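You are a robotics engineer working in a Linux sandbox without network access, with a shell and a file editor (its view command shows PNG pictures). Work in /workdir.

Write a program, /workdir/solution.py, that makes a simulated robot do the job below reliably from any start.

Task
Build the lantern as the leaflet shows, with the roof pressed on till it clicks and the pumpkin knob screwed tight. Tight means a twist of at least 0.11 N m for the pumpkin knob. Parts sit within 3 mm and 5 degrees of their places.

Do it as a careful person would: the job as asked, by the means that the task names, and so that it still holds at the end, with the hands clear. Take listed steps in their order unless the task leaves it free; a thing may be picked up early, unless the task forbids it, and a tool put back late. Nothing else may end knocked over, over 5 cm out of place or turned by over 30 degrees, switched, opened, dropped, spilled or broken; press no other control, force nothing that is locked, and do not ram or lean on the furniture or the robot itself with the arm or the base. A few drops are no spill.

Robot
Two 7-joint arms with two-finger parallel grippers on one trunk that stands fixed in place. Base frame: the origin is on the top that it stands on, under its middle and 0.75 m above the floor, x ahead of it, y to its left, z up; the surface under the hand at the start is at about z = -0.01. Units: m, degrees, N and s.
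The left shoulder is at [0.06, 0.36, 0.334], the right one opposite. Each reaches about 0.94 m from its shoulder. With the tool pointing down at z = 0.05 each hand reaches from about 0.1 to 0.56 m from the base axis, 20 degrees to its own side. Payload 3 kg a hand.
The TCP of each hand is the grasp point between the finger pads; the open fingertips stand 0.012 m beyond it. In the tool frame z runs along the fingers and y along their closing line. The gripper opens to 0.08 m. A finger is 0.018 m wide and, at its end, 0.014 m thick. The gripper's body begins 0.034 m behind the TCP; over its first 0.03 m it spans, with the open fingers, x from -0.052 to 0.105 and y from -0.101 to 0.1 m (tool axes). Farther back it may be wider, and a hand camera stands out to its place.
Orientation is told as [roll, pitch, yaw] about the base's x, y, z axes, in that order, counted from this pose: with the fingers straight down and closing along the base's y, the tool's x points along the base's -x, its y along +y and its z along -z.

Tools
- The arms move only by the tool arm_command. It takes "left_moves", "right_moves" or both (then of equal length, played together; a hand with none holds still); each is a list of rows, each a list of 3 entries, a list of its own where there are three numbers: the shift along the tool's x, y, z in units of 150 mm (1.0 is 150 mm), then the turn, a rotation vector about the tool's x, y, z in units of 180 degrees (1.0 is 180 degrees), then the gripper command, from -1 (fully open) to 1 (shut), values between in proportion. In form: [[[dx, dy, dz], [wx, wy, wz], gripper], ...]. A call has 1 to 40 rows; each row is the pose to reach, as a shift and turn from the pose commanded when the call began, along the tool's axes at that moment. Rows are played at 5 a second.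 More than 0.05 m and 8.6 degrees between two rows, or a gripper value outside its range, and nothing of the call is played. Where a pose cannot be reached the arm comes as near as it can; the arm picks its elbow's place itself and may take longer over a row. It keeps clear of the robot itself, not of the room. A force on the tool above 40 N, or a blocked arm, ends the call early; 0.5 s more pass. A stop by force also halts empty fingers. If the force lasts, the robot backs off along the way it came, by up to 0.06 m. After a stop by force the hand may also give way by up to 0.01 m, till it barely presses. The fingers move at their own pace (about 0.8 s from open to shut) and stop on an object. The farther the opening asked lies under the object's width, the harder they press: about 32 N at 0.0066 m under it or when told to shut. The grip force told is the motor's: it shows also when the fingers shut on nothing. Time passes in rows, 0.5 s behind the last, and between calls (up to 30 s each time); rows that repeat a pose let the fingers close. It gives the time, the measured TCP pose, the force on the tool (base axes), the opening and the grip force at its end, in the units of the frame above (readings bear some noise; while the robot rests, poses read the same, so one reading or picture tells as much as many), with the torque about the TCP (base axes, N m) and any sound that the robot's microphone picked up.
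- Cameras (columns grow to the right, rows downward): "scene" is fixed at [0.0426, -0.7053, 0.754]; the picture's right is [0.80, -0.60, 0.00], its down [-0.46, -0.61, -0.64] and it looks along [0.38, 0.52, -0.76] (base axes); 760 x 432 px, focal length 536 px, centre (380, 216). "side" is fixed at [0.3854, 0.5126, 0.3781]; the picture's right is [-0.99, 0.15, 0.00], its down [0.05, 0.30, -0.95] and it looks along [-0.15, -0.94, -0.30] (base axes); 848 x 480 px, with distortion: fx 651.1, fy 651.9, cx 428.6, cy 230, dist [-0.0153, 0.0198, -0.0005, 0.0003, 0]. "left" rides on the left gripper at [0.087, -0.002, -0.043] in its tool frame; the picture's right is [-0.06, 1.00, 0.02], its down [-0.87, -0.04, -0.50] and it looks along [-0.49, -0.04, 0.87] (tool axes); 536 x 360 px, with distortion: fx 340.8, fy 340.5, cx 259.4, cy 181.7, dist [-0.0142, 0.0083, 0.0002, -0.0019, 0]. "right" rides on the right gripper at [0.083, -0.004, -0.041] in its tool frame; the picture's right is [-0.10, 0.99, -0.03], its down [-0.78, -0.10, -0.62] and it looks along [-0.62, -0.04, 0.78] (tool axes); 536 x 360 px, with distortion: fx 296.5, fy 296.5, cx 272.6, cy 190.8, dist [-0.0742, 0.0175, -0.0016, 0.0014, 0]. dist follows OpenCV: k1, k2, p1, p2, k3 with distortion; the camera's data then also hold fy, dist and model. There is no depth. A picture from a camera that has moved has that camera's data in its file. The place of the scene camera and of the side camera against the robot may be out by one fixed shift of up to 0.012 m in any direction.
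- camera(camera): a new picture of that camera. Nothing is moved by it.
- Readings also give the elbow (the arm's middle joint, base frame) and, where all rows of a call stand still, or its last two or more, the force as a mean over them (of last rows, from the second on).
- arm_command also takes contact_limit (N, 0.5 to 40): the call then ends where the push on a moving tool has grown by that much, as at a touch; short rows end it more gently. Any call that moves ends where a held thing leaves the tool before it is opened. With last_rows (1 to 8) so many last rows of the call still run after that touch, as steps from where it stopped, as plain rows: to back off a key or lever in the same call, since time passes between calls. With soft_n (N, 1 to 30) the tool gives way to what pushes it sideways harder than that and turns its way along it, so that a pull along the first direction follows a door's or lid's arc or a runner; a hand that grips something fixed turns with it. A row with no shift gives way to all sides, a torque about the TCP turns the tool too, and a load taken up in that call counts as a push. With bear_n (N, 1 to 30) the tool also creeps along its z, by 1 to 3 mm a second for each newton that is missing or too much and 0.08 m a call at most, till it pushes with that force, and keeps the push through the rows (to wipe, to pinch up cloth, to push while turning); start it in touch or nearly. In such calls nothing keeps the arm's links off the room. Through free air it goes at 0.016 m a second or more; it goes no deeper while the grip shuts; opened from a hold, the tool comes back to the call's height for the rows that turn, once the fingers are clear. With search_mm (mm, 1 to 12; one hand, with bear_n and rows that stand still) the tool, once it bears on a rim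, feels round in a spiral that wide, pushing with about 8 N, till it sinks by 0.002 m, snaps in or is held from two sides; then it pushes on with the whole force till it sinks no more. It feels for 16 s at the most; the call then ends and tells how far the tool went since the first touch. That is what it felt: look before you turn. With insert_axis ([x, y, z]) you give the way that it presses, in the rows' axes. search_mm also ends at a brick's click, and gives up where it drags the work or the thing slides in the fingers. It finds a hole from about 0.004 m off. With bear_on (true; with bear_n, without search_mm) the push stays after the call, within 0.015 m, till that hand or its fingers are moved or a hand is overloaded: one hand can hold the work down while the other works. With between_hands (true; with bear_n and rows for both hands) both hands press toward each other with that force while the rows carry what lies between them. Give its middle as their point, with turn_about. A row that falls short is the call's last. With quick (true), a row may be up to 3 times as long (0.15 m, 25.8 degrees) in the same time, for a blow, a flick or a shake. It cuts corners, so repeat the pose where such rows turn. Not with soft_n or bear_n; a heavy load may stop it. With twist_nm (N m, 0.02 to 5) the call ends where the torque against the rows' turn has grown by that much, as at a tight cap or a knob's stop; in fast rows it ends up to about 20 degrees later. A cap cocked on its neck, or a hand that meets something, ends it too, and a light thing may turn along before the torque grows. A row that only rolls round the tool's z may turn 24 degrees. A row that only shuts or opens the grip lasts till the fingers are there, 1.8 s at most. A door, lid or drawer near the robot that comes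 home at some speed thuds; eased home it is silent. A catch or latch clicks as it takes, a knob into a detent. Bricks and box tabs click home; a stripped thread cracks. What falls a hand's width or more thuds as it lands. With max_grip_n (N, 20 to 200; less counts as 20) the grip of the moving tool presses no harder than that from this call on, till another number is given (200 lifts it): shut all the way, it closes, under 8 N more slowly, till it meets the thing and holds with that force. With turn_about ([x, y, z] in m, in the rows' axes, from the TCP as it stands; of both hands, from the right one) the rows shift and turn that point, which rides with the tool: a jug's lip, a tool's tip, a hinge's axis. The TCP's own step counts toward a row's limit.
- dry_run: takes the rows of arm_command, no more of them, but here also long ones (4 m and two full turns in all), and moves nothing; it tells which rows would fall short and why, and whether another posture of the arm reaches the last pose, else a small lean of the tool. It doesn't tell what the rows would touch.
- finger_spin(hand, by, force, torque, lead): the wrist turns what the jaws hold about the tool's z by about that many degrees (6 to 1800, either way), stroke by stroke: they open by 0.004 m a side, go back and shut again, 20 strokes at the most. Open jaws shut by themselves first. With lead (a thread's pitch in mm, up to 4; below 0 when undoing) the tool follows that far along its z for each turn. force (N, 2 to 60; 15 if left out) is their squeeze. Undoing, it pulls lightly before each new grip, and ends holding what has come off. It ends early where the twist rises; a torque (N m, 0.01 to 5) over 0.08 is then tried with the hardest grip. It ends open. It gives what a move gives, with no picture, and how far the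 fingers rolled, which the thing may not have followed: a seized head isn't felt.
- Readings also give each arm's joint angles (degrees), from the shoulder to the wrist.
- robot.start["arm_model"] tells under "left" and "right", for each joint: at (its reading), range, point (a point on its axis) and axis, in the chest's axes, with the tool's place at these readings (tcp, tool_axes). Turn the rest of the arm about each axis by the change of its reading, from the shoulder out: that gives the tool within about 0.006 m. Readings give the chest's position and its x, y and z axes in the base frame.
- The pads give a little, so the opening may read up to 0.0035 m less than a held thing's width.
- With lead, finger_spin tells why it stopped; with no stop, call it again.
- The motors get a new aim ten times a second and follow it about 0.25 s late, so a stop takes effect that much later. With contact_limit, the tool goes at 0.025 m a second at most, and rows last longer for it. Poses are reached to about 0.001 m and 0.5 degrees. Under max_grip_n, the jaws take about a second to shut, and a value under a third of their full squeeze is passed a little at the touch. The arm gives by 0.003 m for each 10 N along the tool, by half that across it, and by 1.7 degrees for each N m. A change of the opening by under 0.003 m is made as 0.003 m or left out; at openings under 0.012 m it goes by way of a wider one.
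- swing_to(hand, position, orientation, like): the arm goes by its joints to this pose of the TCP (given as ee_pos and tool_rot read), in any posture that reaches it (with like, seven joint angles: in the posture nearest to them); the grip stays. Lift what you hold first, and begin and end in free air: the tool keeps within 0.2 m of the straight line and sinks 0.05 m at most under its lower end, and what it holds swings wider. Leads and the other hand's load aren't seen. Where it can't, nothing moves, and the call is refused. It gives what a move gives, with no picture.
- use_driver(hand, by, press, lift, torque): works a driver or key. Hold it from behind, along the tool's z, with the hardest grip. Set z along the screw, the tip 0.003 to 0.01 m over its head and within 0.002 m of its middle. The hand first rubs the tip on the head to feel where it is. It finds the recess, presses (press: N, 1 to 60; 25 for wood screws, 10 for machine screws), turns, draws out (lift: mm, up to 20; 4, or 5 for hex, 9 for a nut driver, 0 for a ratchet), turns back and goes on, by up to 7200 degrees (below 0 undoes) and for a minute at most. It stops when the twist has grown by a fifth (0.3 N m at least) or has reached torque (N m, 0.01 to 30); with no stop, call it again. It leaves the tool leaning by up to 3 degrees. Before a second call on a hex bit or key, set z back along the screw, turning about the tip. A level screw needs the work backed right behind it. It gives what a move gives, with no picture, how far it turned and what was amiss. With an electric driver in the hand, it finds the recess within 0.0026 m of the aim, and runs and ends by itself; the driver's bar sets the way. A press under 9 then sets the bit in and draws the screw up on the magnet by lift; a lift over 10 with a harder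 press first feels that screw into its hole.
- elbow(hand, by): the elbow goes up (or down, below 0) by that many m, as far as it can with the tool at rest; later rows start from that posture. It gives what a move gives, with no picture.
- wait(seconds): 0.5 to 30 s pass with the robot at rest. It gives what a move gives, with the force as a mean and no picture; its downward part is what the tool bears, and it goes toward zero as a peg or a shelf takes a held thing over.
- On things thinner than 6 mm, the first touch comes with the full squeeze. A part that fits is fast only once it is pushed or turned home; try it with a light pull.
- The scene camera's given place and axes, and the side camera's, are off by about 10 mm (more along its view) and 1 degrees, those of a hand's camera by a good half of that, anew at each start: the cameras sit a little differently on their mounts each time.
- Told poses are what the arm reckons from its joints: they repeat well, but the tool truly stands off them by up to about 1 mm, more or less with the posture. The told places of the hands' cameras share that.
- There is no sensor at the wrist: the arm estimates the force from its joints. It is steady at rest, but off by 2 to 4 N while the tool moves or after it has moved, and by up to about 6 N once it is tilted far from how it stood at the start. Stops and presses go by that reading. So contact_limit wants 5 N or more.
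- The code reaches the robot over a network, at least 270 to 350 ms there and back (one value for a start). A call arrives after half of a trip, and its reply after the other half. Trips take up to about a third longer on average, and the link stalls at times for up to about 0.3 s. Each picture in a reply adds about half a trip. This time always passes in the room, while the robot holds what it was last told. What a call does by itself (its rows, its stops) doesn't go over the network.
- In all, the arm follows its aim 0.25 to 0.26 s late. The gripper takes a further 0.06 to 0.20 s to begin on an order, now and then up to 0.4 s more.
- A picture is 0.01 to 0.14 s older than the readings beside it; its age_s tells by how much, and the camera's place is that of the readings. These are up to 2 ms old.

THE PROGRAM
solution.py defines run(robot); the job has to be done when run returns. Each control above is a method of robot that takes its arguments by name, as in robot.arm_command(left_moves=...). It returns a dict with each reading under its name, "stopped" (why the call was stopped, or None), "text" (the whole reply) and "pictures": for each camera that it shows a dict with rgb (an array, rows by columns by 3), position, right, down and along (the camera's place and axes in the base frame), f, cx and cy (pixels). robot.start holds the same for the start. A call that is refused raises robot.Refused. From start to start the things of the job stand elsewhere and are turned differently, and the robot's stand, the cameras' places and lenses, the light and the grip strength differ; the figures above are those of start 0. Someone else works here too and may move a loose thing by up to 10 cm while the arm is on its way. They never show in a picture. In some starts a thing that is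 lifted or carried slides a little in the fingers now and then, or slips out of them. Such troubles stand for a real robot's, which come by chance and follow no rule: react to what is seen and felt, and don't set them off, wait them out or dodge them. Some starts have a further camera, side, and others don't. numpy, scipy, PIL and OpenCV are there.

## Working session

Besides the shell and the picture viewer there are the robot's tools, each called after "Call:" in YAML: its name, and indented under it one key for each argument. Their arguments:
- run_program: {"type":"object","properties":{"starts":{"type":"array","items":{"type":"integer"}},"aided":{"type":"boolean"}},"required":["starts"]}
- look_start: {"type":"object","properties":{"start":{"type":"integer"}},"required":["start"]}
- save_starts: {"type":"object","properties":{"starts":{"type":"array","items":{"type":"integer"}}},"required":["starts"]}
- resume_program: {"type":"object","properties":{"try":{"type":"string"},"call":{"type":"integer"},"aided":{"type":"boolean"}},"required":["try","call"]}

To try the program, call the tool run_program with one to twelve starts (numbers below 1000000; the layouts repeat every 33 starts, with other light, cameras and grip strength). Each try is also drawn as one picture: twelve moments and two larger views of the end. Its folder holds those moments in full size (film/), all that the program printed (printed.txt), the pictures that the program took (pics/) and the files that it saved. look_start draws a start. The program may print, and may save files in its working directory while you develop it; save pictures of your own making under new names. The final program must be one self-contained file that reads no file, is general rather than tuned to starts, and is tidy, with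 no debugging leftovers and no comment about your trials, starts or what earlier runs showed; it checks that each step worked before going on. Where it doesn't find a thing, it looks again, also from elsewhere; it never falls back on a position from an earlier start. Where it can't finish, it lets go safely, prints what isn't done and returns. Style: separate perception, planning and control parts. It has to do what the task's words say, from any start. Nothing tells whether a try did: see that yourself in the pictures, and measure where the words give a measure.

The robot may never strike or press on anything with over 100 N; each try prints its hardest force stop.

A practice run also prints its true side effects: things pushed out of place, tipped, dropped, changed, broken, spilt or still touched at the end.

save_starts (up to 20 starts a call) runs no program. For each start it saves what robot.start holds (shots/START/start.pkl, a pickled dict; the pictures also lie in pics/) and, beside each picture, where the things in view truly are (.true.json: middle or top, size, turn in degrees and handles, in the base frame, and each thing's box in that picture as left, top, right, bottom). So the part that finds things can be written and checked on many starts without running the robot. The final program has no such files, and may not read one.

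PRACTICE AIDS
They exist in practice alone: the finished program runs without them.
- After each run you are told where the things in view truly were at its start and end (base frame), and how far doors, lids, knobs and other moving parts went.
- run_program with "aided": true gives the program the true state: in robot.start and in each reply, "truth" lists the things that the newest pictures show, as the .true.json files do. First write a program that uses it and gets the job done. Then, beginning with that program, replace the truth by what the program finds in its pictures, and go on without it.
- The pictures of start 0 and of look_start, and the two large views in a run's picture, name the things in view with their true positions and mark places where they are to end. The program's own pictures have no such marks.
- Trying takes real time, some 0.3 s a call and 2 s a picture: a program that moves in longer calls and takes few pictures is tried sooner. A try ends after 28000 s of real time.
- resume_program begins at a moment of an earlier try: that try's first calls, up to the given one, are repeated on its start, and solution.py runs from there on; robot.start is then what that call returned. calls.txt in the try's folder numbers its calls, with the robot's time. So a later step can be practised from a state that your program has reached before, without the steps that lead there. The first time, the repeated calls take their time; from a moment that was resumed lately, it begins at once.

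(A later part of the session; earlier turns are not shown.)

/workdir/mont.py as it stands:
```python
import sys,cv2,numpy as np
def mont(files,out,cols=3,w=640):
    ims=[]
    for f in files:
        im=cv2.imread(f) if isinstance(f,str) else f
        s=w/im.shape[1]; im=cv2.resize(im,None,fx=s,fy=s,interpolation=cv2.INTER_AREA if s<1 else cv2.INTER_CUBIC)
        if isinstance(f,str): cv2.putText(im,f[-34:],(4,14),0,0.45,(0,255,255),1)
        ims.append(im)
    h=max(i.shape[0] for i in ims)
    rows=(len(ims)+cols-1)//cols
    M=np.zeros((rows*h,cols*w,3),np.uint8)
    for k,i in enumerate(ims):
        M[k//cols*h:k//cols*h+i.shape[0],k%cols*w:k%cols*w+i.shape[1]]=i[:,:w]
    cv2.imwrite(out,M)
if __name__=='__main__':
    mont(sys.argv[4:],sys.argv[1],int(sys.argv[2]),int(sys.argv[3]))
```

Call:
run_program:
  starts: [100,103,105,109,111,116,117,122,125,128]
  aided: true

```text
start 100: the program ran to its end; ended at 80 s after 64 calls; force stops 0; side effects: none; picture: runs/012_start100/film.png
truly, at the start (base frame, m): lantern frame middle [0.362, -0.481, 0.039], turned -85.0 degrees; battery candle middle [0.449, -0.59, 0.029], turned -3.0 degrees; orange pane middle [0.308, -0.336, 0.038], turned 81.0 degrees; green pane middle [0.403, -0.351, 0.038], turned 81.0 degrees; purple pane middle [0.444, -0.357, 0.038], turned -99.0 degrees; yellow pane middle [0.353, -0.343, 0.038], turned -99.0 degrees; lantern roof middle [0.182, -0.625, 0.024], turned -23.0 degrees; pumpkin knob middle [0.45, -0.464, 0.008], turned 179.0 degrees; spider leaflet middle [0.618, 0.122, 0.126], turned -86.0 degrees; sweet dish middle [0.472, -0.059, 0.008], turned 94.0 degrees; thumb knob middle [0.43, -0.143, 0.013], turned 96.0 degrees; green spider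 leg middle [0.373, -0.109, 0.026], turned -86.0 degrees; green spider leg middle [0.331, -0.111, 0.026], turned -86.0 degrees; pane holder middle [0.378, -0.347, 0.002], turned -99.0 degrees; green leg holder middle [0.308, -0.085, 0.006], turned -86.0 degrees; green spider leg middle [0.289, -0.114, 0.026], turned -86.0 degrees
truly, at the end (base frame, m): lantern frame middle [0.362, -0.481, 0.039], turned -85.0 degrees; battery candle middle [0.449, -0.59, 0.029], turned -3.0 degrees; orange pane middle [0.308, -0.336, 0.038], turned 81.0 degrees; green pane middle [0.403, -0.351, 0.038], turned 81.0 degrees; purple pane middle [0.444, -0.357, 0.038], turned -99.0 degrees; yellow pane middle [0.353, -0.343, 0.038], turned -99.0 degrees; lantern roof middle [0.182, -0.625, 0.024], turned -23.0 degrees; pumpkin knob middle [0.45, -0.464, 0.008], turned 179.0 degrees; skeleton leg middle [0.207, -0.836, 0.038], turned -86.0 degrees; skull middle [0.112, -0.833, 0.016], turned -111.0 degrees; green spider leg middle [0.248, -0.117, 0.026], turned -86.0 degrees; spider body middle [0.275, 0.082, 0.019], turned -136.0 degrees; green spider leg middle [0.289, -0.114, 0.026], turned -86.0 degrees; skeleton leg middle [0.21, -0.884, 0.038], turned -86.0 degrees; skeleton arm middle [0.285, -0.85, 0.089], turned -86.0 degrees; green spider leg middle [0.331, -0.111, 0.026], turned -86.0 degrees

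start 103: the program ran to its end; ended at 83 s after 64 calls; force stops 0; side effects: none; picture: runs/012_start103/film.png
truly, at the start (base frame, m): lantern frame middle [0.303, -0.341, 0.044], turned 154.0 degrees; battery candle middle [0.123, -0.211, 0.034], turned -148.0 degrees; orange pane middle [0.38, -0.154, 0.043], turned 64.0 degrees; green pane middle [0.297, -0.114, 0.043], turned -116.0 degrees; purple pane middle [0.255, -0.094, 0.043], turned -116.0 degrees; yellow pane middle [0.342, -0.136, 0.043], turned 64.0 degrees; lantern roof middle [0.319, -0.567, 0.029], turned -111.0 degrees; pumpkin knob middle [0.117, -0.459, 0.013], turned 154.0 degrees; thumb knob middle [0.463, -0.077, 0.018], turned 128.0 degrees; green spider leg middle [0.355, 0.027, 0.031], turned -96.0 degrees; lantern leaflet middle [0.537, -0.37, 0.131], turned -90.0 degrees; green spider leg middle [0.313, 0.031, 0.031], turned -96.0 degrees; pane holder middle [0.32, -0.125, 0.007], turned -116.0 degrees; sweet dish middle [0.456, 0.093, 0.012], turned 94.0 degrees; green spider leg middle [0.271, 0.036, 0.031], turned -96.0 degrees; skeleton arm middle [0.179, -0.692, 0.094], turned -96.0 degrees
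truly, at the end (base frame, m): lantern frame middle [0.303, -0.341, 0.044], turned 154.0 degrees; battery candle middle [0.123, -0.211, 0.034], turned -148.0 degrees; orange pane middle [0.38, -0.154, 0.043], turned 64.0 degrees; green pane middle [0.297, -0.114, 0.043], turned -116.0 degrees; purple pane middle [0.255, -0.094, 0.043], turned -116.0 degrees; yellow pane middle [0.342, -0.136, 0.043], turned 64.0 degrees; lantern roof middle [0.319, -0.567, 0.029], turned -111.0 degrees; pumpkin knob middle [0.117, -0.459, 0.013], turned 154.0 degrees; skeleton arm middle [0.136, -0.688, 0.094], turned -96.0 degrees; skeleton arm middle [0.179, -0.692, 0.094], turned -96.0 degrees; skeleton leg middle [0.056, -0.707, 0.043], turned -96.0 degrees; skeleton leg middle [0.061, -0.659, 0.043], turned -96.0 degrees; green spider leg middle [0.23, 0.04, 0.031], turned -96.0 degrees; limb holder middle [0.135, -0.691, 0.033], turned -96.0 degrees; green spider leg middle [0.271, 0.036, 0.031], turned -96.0 degrees; stone tomb middle [0.023, -0.848, 0.087], turned -107.0 degrees

start 105: the program ran to its end; ended at 86 s after 64 calls; force stops 0; side effects: none; picture: runs/012_start105/film.png
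truly, at the start (base frame, m): lantern frame middle [0.357, -0.325, 0.042], turned -130.0 degrees; battery candle middle [0.176, -0.439, 0.031], turned -105.0 degrees; orange pane middle [0.243, -0.536, 0.04], turned 87.0 degrees; green pane middle [0.339, -0.541, 0.04], turned 87.0 degrees; purple pane middle [0.289, -0.539, 0.04], turned -93.0 degrees; yellow pane middle [0.381, -0.544, 0.04], turned -93.0 degrees; lantern roof middle [0.297, -0.146, 0.027], turned -92.0 degrees; pumpkin knob middle [0.065, -0.478, 0.01], turned 48.0 degrees; thumb knob middle [0.424, -0.017, 0.015], turned 82.0 degrees; lantern leaflet middle [0.579, -0.281, 0.128], turned -94.0 degrees; skeleton arm middle [0.279, -0.69, 0.091], turned -86.0 degrees; pane holder middle [0.314, -0.54, 0.005], turned -93.0 degrees; skeleton arm middle [0.235, -0.693, 0.091], turned -86.0 degrees; sweet dish middle [0.424, 0.098, 0.01], turned 94.0 degrees; green spider leg middle [0.325, 0.048, 0.028], turned -86.0 degrees; spider leaflet middle [0.559, 0.256, 0.128], turned -81.0 degrees
truly, at the end (base frame, m): lantern frame middle [0.357, -0.325, 0.042], turned -130.0 degrees; battery candle middle [0.176, -0.439, 0.031], turned -105.0 degrees; orange pane middle [0.243, -0.536, 0.04], turned 87.0 degrees; green pane middle [0.339, -0.541, 0.04], turned 87.0 degrees; purple pane middle [0.289, -0.539, 0.04], turned -93.0 degrees; yellow pane middle [0.381, -0.544, 0.04], turned -93.0 degrees; lantern roof middle [0.297, -0.146, 0.027], turned -92.0 degrees; pumpkin knob middle [0.065, -0.478, 0.01], turned 48.0 degrees; skeleton leg middle [0.16, -0.726, 0.04], turned -86.0 degrees; skeleton leg middle [0.157, -0.678, 0.04], turned -86.0 degrees; skeleton arm middle [0.235, -0.693, 0.091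], turned -86.0 degrees; green spider leg middle [0.199, 0.04, 0.028], turned -86.0 degrees; green spider leg middle [0.241, 0.043, 0.028], turned -86.0 degrees; skull middle [0.018, -0.717, 0.019], turned -96.0 degrees; green spider leg middle [0.283, 0.046, 0.028], turned -86.0 degrees; skeleton arm middle [0.279, -0.69, 0.091], turned -86.0 degrees

start 109: the program ran to its end; ended at 91 s after 64 calls; force stops 0; side effects: none; picture: runs/012_start109/film.png
truly, at the start (base frame, m): lantern frame middle [0.357, -0.206, 0.038], turned -120.0 degrees; battery candle middle [0.125, -0.452, 0.028], turned -62.0 degrees; orange pane middle [0.341, -0.033, 0.037], turned 87.0 degrees; green pane middle [0.433, -0.038, 0.037], turned -93.0 degrees; purple pane middle [0.392, -0.036, 0.037], turned 87.0 degrees; yellow pane middle [0.295, -0.031, 0.037], turned -93.0 degrees; lantern roof middle [0.347, -0.378, 0.023], turned 101.0 degrees; pumpkin knob middle [0.184, -0.254, 0.007], turned -102.0 degrees; lantern leaflet middle [0.584, -0.275, 0.125], turned -88.0 degrees; pane holder middle [0.366, -0.034, 0.001], turned -93.0 degrees; skeleton arm middle [0.268, -0.571, 0.088], turned -87.0 degrees; thumb knob middle [0.377, 0.14, 0.012], turned 112.0 degrees; skeleton arm middle [0.224, -0.573, 0.088], turned -87.0 degrees; sweet dish middle [0.429, 0.213, 0.007], turned 93.0 degrees
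truly, at the end (base frame, m): lantern frame middle [0.357, -0.206, 0.038], turned -120.0 degrees; battery candle middle [0.125, -0.452, 0.028], turned -62.0 degrees; orange pane middle [0.341, -0.033, 0.037], turned 87.0 degrees; green pane middle [0.433, -0.038, 0.037], turned -93.0 degrees; purple pane middle [0.392, -0.036, 0.037], turned 87.0 degrees; yellow pane middle [0.295, -0.031, 0.037], turned -93.0 degrees; lantern roof middle [0.347, -0.378, 0.023], turned 101.0 degrees; pumpkin knob middle [0.184, -0.254, 0.007], turned -102.0 degrees; skeleton leg middle [0.148, -0.605, 0.037], turned -87.0 degrees; skeleton arm middle [0.224, -0.573, 0.088], turned -87.0 degrees; skeleton leg middle [0.146, -0.557, 0.037], turned -87.0 degrees; green spider leg middle [0.204, 0.16, 0.025], turned -87.0 degrees; skull middle [0.011, -0.622, 0.015], turned -129.0 degrees; green spider leg middle [0.246, 0.162, 0.025], turned -87.0 degrees; stone tomb middle [0.205, -0.735, 0.081], turned -114.0 degrees; vertebra middle [0.094, -0.751, -0.002], turned -61.0 degrees

start 111: the program ran to its end; ended at 82 s after 64 calls; force stops 0; side effects: none; picture: runs/012_start111/film.png
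truly, at the start (base frame, m): lantern frame middle [0.236, -0.244, 0.037], turned 139.0 degrees; battery candle middle [0.406, -0.17, 0.026], turned 59.0 degrees; orange pane middle [0.342, -0.459, 0.035], turned 59.0 degrees; green pane middle [0.224, -0.388, 0.035], turned -121.0 degrees; purple pane middle [0.307, -0.437, 0.035], turned 59.0 degrees; yellow pane middle [0.263, -0.411, 0.035], turned -121.0 degrees; lantern roof middle [0.308, -0.027, 0.022], turned -113.0 degrees; pumpkin knob middle [0.362, -0.272, 0.005], turned -106.0 degrees; skeleton arm middle [0.207, -0.585, 0.086], turned -96.0 degrees; pane holder middle [0.285, -0.424, 0.0], turned -121.0 degrees; lantern leaflet middle [0.571, -0.306, 0.123], turned -101.0 degrees; skeleton arm middle [0.163, -0.58, 0.086], turned -96.0 degrees; thumb knob middle [0.416, 0.071, 0.01], turned 126.0 degrees; limb holder middle [0.162, -0.584, 0.026], turned -96.0 degrees; skeleton leg middle [0.088, -0.553, 0.035], turned -96.0 degrees; sweet dish middle [0.48, 0.168, 0.005], turned 84.0 degrees
truly, at the end (base frame, m): lantern frame middle [0.236, -0.244, 0.037], turned 139.0 degrees; battery candle middle [0.406, -0.17, 0.026], turned 59.0 degrees; orange pane middle [0.342, -0.459, 0.035], turned 59.0 degrees; green pane middle [0.224, -0.388, 0.035], turned -121.0 degrees; purple pane middle [0.307, -0.437, 0.035], turned 59.0 degrees; yellow pane middle [0.263, -0.411, 0.035], turned -121.0 degrees; lantern roof middle [0.308, -0.027, 0.022], turned -113.0 degrees; pumpkin knob middle [0.362, -0.272, 0.005], turned -106.0 degrees; skeleton arm middle [0.163, -0.58, 0.086], turned -96.0 degrees; skeleton leg middle [0.084, -0.601, 0.035], turned -96.0 degrees; stone tomb middle [0.065, -0.712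, 0.08], turned -65.0 degrees; skeleton arm middle [0.207, -0.585, 0.086], turned -96.0 degrees; skeleton leg middle [0.088, -0.553, 0.035], turned -96.0 degrees; green spider leg middle [0.249, 0.148, 0.023], turned -96.0 degrees; vertebra middle [-0.025, -0.724, -0.004], turned -118.0 degrees; limb holder middle [0.162, -0.584, 0.026], turned -96.0 degrees

start 116: the program ran to its end; ended at 85 s after 64 calls; force stops 0; side effects: none; picture: runs/012_start116/film.png
truly, at the start (base frame, m): lantern frame middle [0.305, -0.522, 0.044], turned 17.0 degrees; battery candle middle [0.122, -0.562, 0.033], turned -174.0 degrees; orange pane middle [0.362, -0.355, 0.043], turned 52.0 degrees; green pane middle [0.289, -0.299, 0.043], turned -128.0 degrees; purple pane middle [0.253, -0.271, 0.043], turned -128.0 degrees; yellow pane middle [0.329, -0.33, 0.043], turned 52.0 degrees; lantern roof middle [0.352, -0.727, 0.029], turned 178.0 degrees; pumpkin knob middle [0.143, -0.731, 0.012], turned -103.0 degrees; lantern leaflet middle [0.582, -0.459, 0.131], turned -90.0 degrees; pane holder middle [0.309, -0.314, 0.007], turned -128.0 degrees; spider leaflet middle [0.617, 0.092, 0.131], turned -90.0 degrees; thumb knob middle [0.462, -0.215, 0.017], turned 92.0 degrees; sweet dish middle [0.453, -0.088, 0.012], turned 96.0 degrees; green spider leg middle [0.357, -0.121, 0.03], turned -90.0 degrees; green spider leg middle [0.315, -0.121, 0.03], turned -90.0 degrees; green spider leg middle [0.273, -0.121, 0.03], turned -90.0 degrees
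truly, at the end (base frame, m): lantern frame middle [0.305, -0.522, 0.044], turned 17.0 degrees; battery candle middle [0.122, -0.562, 0.033], turned -174.0 degrees; orange pane middle [0.362, -0.355, 0.043], turned 52.0 degrees; green pane middle [0.289, -0.299, 0.043], turned -128.0 degrees; purple pane middle [0.253, -0.271, 0.043], turned -128.0 degrees; yellow pane middle [0.329, -0.33, 0.043], turned 52.0 degrees; lantern roof middle [0.352, -0.727, 0.029], turned 178.0 degrees; pumpkin knob middle [0.143, -0.731, 0.012], turned -103.0 degrees; skeleton leg middle [0.142, -0.836, 0.043], turned -90.0 degrees; skeleton arm middle [0.219, -0.855, 0.094], turned -90.0 degrees; skull middle [0.023, -0.807, 0.021], turned -139.0 degrees; green spider leg middle [0.231, -0.121, 0.03], turned -90.0 degrees; skeleton leg middle [0.142, -0.884, 0.043], turned -90.0 degrees; green spider leg middle [0.273, -0.121, 0.03], turned -90.0 degrees; skeleton arm middle [0.263, -0.855, 0.094], turned -90.0 degrees; spider body middle [0.28, 0.14, 0.023], turned -113.0 degrees

start 117: the program ran to its end; ended at 31 s after 20 calls; force stops 1, the hardest at 62 N; side effects: none; picture: runs/012_start117/film.png
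truly, at the start (base frame, m): lantern frame middle [0.309, -0.186, 0.044], turned -4.0 degrees; battery candle middle [0.149, -0.157, 0.033], turned 30.0 degrees; orange pane middle [0.325, -0.399, 0.042], turned -163.0 degrees; green pane middle [0.296, -0.307, 0.042], turned -163.0 degrees; purple pane middle [0.31, -0.351, 0.042], turned -163.0 degrees; yellow pane middle [0.337, -0.439, 0.042], turned -163.0 degrees; lantern roof middle [0.138, -0.019, 0.029], turned 180.0 degrees; pumpkin knob middle [0.084, -0.139, 0.012], turned 165.0 degrees; lantern leaflet middle [0.521, -0.171, 0.13], turned -95.0 degrees; skeleton leaflet middle [0.369, -0.664, 0.13], turned -135.0 degrees; thumb knob middle [0.358, 0.067, 0.017], turned 86.0 degrees; skeleton arm middle [0.179, -0.548, 0.093], turned -91.0 degrees; pane holder middle [0.317, -0.375, 0.007], turned -163.0 degrees; skeleton arm middle [0.135, -0.547, 0.093], turned -91.0 degrees; sweet dish middle [0.395, 0.223, 0.012], turned 89.0 degrees; green spider leg middle [0.25, 0.184, 0.03], turned -91.0 degrees
truly, at the end (base frame, m): lantern frame middle [0.309, -0.186, 0.044], turned -4.0 degrees; battery candle middle [0.149, -0.157, 0.033], turned 30.0 degrees; orange pane middle [0.325, -0.399, 0.042], turned -163.0 degrees; green pane middle [0.296, -0.307, 0.042], turned -163.0 degrees; purple pane middle [0.31, -0.351, 0.042], turned -163.0 degrees; yellow pane middle [0.337, -0.439, 0.042], turned -163.0 degrees; lantern roof middle [0.138, -0.019, 0.029], turned 180.0 degrees; pumpkin knob middle [0.084, -0.139, 0.012], turned 165.0 degrees; spider leaflet middle [0.558, 0.389, 0.13], turned -91.0 degrees; lantern leaflet middle [0.521, -0.171, 0.13], turned -95.0 degrees; spider body middle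 [0.301, 0.355, 0.023], turned -142.0 degrees; sweet dish middle [0.395, 0.223, 0.012], turned 89.0 degrees; pane holder middle [0.317, -0.375, 0.007], turned -163.0 degrees; green spider leg middle [0.292, 0.183, 0.03], turned -91.0 degrees

start 122: the program ran to its end; ended at 29 s after 20 calls; force stops 0; side effects: none; picture: runs/012_start122/film.png
truly, at the start (base frame, m): lantern frame middle [0.318, -0.426, 0.044], turned 106.0 degrees; battery candle middle [0.018, -0.531, 0.033], turned -27.0 degrees; orange pane middle [0.344, -0.224, 0.042], turned 75.0 degrees; green pane middle [0.255, -0.201, 0.042], turned -105.0 degrees; purple pane middle [0.21, -0.189, 0.042], turned -105.0 degrees; yellow pane middle [0.303, -0.213, 0.042], turned 75.0 degrees; lantern roof middle [0.285, -0.593, 0.029], turned -90.0 degrees; pumpkin knob middle [0.1, -0.634, 0.012], turned 52.0 degrees; spider leaflet middle [0.553, 0.118, 0.13], turned -83.0 degrees; lantern leaflet middle [0.525, -0.427, 0.13], turned -97.0 degrees; sweet dish middle [0.406, -0.025, 0.012], turned 94.0 degrees; green spider leg middle [0.307, -0.074, 0.03], turned -92.0 degrees; thumb knob middle [0.341, -0.136, 0.017], turned 93.0 degrees; spider body middle [0.317, 0.108, 0.023], turned -54.0 degrees; green spider leg middle [0.265, -0.073, 0.03], turned -92.0 degrees; skeleton arm middle [0.189, -0.805, 0.093], turned -92.0 degrees
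truly, at the end (base frame, m): lantern frame middle [0.318, -0.426, 0.044], turned 106.0 degrees; battery candle middle [0.018, -0.531, 0.033], turned -27.0 degrees; orange pane middle [0.344, -0.224, 0.042], turned 75.0 degrees; green pane middle [0.255, -0.201, 0.042], turned -105.0 degrees; purple pane middle [0.21, -0.189, 0.042], turned -105.0 degrees; yellow pane middle [0.303, -0.213, 0.042], turned 75.0 degrees; lantern roof middle [0.285, -0.593, 0.029], turned -90.0 degrees; pumpkin knob middle [0.1, -0.634, 0.012], turned 52.0 degrees; lantern leaflet middle [0.525, -0.427, 0.13], turned -97.0 degrees; thumb knob middle [0.341, -0.136, 0.017], turned 93.0 degrees

start 125: the program ran to its end; ended at 63 s after 46 calls; force stops 0; side effects: none; picture: runs/012_start125/film.png
truly, at the start (base frame, m): lantern frame middle [0.148, -0.166, 0.046], turned 32.0 degrees; battery candle middle [0.311, -0.008, 0.035], turned 142.0 degrees; orange pane middle [0.204, 0.089, 0.045], turned -94.0 degrees; green pane middle [0.246, 0.086, 0.045], turned -94.0 degrees; purple pane middle [0.108, 0.097, 0.045], turned -94.0 degrees; yellow pane middle [0.154, 0.093, 0.045], turned -94.0 degrees; lantern roof middle [0.254, -0.343, 0.031], turned -176.0 degrees; pumpkin knob middle [0.337, -0.16, 0.014], turned -135.0 degrees; skeleton arm middle [0.253, -0.469, 0.096], turned -83.0 degrees; green spider leg middle [0.263, 0.271, 0.032], turned -83.0 degrees; skeleton arm middle [0.21, -0.474, 0.096], turned -83.0 degrees; thumb knob middle [0.317, 0.239, 0.019], turned 66.0 degrees; green spider leg middle [0.221, 0.266, 0.032], turned -83.0 degrees; sweet dish middle [0.354, 0.352, 0.014], turned 110.0 degrees; green spider leg middle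 [0.18, 0.261, 0.032], turned -83.0 degrees; spider leaflet middle [0.497, 0.512, 0.133], turned -83.0 degrees
truly, at the end (base frame, m): lantern frame middle [0.148, -0.166, 0.046], turned 32.0 degrees; battery candle middle [0.311, -0.008, 0.035], turned 142.0 degrees; orange pane middle [0.204, 0.089, 0.045], turned -94.0 degrees; green pane middle [0.246, 0.086, 0.045], turned -94.0 degrees; purple pane middle [0.108, 0.097, 0.045], turned -94.0 degrees; yellow pane middle [0.154, 0.093, 0.045], turned -94.0 degrees; lantern roof middle [0.254, -0.343, 0.031], turned -176.0 degrees; pumpkin knob middle [0.337, -0.16, 0.014], turned -135.0 degrees; spider leaflet middle [0.497, 0.512, 0.133], turned -83.0 degrees; stone tomb middle [0.131, -0.653, 0.089], turned -69.0 degrees; vertebra middle [0.026, -0.651, 0.005], turned -85.0 degrees; skeleton leg middle [0.136, -0.511, 0.045], turned -83.0 degrees; vertebra middle [-0.013, -0.622, 0.005], turned -93.0 degrees; sweet dish middle [0.354, 0.352, 0.014], turned 110.0 degrees; skeleton arm middle [0.21, -0.474, 0.096], turned -83.0 degrees; skull middle [0.004, -0.519, 0.023], turned -120.0 degrees

start 128: the program ran to its end; ended at 85 s after 64 calls; force stops 0; side effects: none; picture: runs/012_start128/film.png
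truly, at the start (base frame, m): lantern frame middle [0.149, -0.185, 0.037], turned -131.0 degrees; battery candle middle [0.294, -0.425, 0.027], turned -87.0 degrees; orange pane middle [0.331, -0.031, 0.036], turned 101.0 degrees; green pane middle [0.286, -0.04, 0.036], turned -79.0 degrees; purple pane middle [0.421, -0.013, 0.036], turned -79.0 degrees; yellow pane middle [0.38, -0.021, 0.036], turned 101.0 degrees; lantern roof middle [0.356, -0.332, 0.022], turned -95.0 degrees; pumpkin knob middle [0.2, -0.361, 0.006], turned 41.0 degrees; lantern leaflet middle [0.55, -0.25, 0.124], turned -94.0 degrees; skeleton arm middle [0.215, -0.551, 0.087], turned -94.0 degrees; skeleton leaflet middle [0.39, -0.708, 0.124], turned -87.0 degrees; skeleton arm middle [0.171, -0.548, 0.087], turned -94.0 degrees; thumb knob middle [0.493, 0.122, 0.011], turned 112.0 degrees; limb holder middle [0.17, -0.552, 0.026], turned -94.0 degrees; pane holder middle [0.356, -0.026, 0.0], turned -79.0 degrees; skeleton leg middle [0.095, -0.522, 0.036], turned -94.0 degrees
truly, at the end (base frame, m): lantern frame middle [0.149, -0.185, 0.037], turned -131.0 degrees; battery candle middle [0.294, -0.425, 0.027], turned -87.0 degrees; orange pane middle [0.331, -0.031, 0.036], turned 101.0 degrees; green pane middle [0.286, -0.04, 0.036], turned -79.0 degrees; purple pane middle [0.421, -0.013, 0.036], turned -79.0 degrees; yellow pane middle [0.38, -0.021, 0.036], turned 101.0 degrees; lantern roof middle [0.356, -0.332, 0.022], turned -95.0 degrees; pumpkin knob middle [0.2, -0.361, 0.006], turned 41.0 degrees; skeleton arm middle [0.171, -0.548, 0.087], turned -94.0 degrees; skeleton leg middle [0.092, -0.57, 0.036], turned -94.0 degrees; stone tomb middle [0.142, -0.707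, 0.08], turned -57.0 degrees; skeleton arm middle [0.215, -0.551, 0.087], turned -94.0 degrees; skeleton leg middle [0.095, -0.522, 0.036], turned -94.0 degrees; vertebra middle [0.007, -0.696, -0.003], turned -78.0 degrees; vertebra middle [-0.059, -0.74, -0.003], turned -99.0 degrees; green spider leg middle [0.237, 0.183, 0.024], turned -94.0 degrees
```

```bash
ls /workdir/runs
```

```text
003_start7
004_start7
005_start2
006_start2
007_start2
008_start2
009_start2
010_start2
011_start0
012_start100
012_start103
012_start105
012_start109
012_start111
012_start116
012_start117
012_start122
012_start125
012_start128
```

```bash
cd /workdir && for n in 117 122 125; do grep -v -e camera -e '^  File' -e '^    ' runs/012_start$n/printed.txt | cut -c1-420 | tail -6; done; python3 mont.py v/a.jpg 1 1500 runs/012_start117/film.png; ls runs/012_start117/film
```

```text
  #14 swing_to right 23.1 [0.4664, -0.1008, 0.3988] [2.2, 27.0, 33.4] q [ 37   4  -5 101   2 102  -1] dq 5 F [-0.4, 0.9, -1.5] -0.01 g 0.08 0.1 
  #17 swing_to right 26.8 [0.393, -0.2498, 0.3912] [2.7, 33.9, 19.4] q [ 17 -14   0 123   2 105  -1] dq 1 F [-1.7, 0.0, -1.1] -0.02 g 0.08 0.0 
  #20 swing_to right 30.4 [0.5056, -0.2989, 0.4006] [2.0, 29.1, 8.4] q [ 12   0  -5 106   1 103  -1] dq 8 F [-1.6, 0.4, -2.6] 0.03 g 0.08 0.1 {'stopped': 'stopped (right hand): the force on the tool passed its limit at 62 N (the readings are from after the stop); the commanded pose is now the measured one', 'hardest press of base, trunk or arm so far': '31 N', 'stopped (right hand)': 'the force on the tool passed its
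CRASH Traceback (most recent call last):
<run_path>.Setback: a swing fell short: stopped (right hand): the force on the tool passed its limit at 62 N (the readings are from after the stop); the commanded pose is now the measured one

  #14 swing_to right 20.4 [0.4562, -0.1045, 0.3951] [-1.9, 31.8, 31.3] q [ 40   6  -7 100   0 106   1] dq 7 F [1.0, 0.1, 1.5] 0.02 g 0.08 0.1 
  #17 swing_to right 24.0 [0.382, -0.251, 0.389] [-2.2, 38.7, 17.2] q [ 19 -12   0 123  -1 109   1] dq 0 F [2.1, 2.2, -0.2] 0.22 g 0.08 0.1 
  #20 swing_to right 28.4 [0.4999, -0.3076, 0.3958] [-1.7, 33.1, 5.2] q [ 12   2  -5 105  -1 107   1] dq 7 F [1.1, 1.2, -0.4] 0.3 g 0.08 0.2 {'stopped': 'stopped (right hand): the arm was blocked (hand on something outside); the commanded pose is now the measured one', 'hardest press of base, trunk or arm so far': '39 N', 'stopped (right hand)': 'the arm was blocked (hand on something outside); the commanded pose is 
CRASH Traceback (most recent call last):
<run_path>.Setback: a swing fell short: stopped (right hand): the arm was blocked (hand on something outside); the commanded pose is now the measured one

[0.0012 0.0016 0.0012 0.0016 0.0012 0.0016 0.0012]
  #43 swing_to left 59.0 [0.4005, 0.4082, 0.3915] [3.7, 34.5, 5.5] q [ -5 -15   0 124  -4 105  -1] dq 1 F [1.6, -1.0, -0.4] -0.18 g 0.0799 0.0 
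  #46 swing_to left 62.9 [0.4734, 0.3641, 0.4004] [3.8, 31.5, -1.9] q [ -2  -5   4 112  -4 104  -2] dq 10 F [1.3, -0.6, -0.8] -0.15 g 0.0799 0.1 {'stopped': 'stopped (left hand): the arm was blocked (hand on something outside); the commanded pose is now the measured one', 'hardest press of base, trunk or arm so far': '117 N', 'stopped (left hand)': 'the arm was blocked (hand on something outside); the commanded pose 
CRASH Traceback (most recent call last):
<run_path>.Setback: a swing fell short: stopped (left hand): the arm was blocked (hand on something outside); the commanded pose is now the measured one

00_0s.png
01_6s.png
02_6s.png
03_13s.png
04_13s.png
05_19s.png
06_19s.png
07_24s.png
08_24s.png
09_30s.png
10_30s.png
11_31s.png
```

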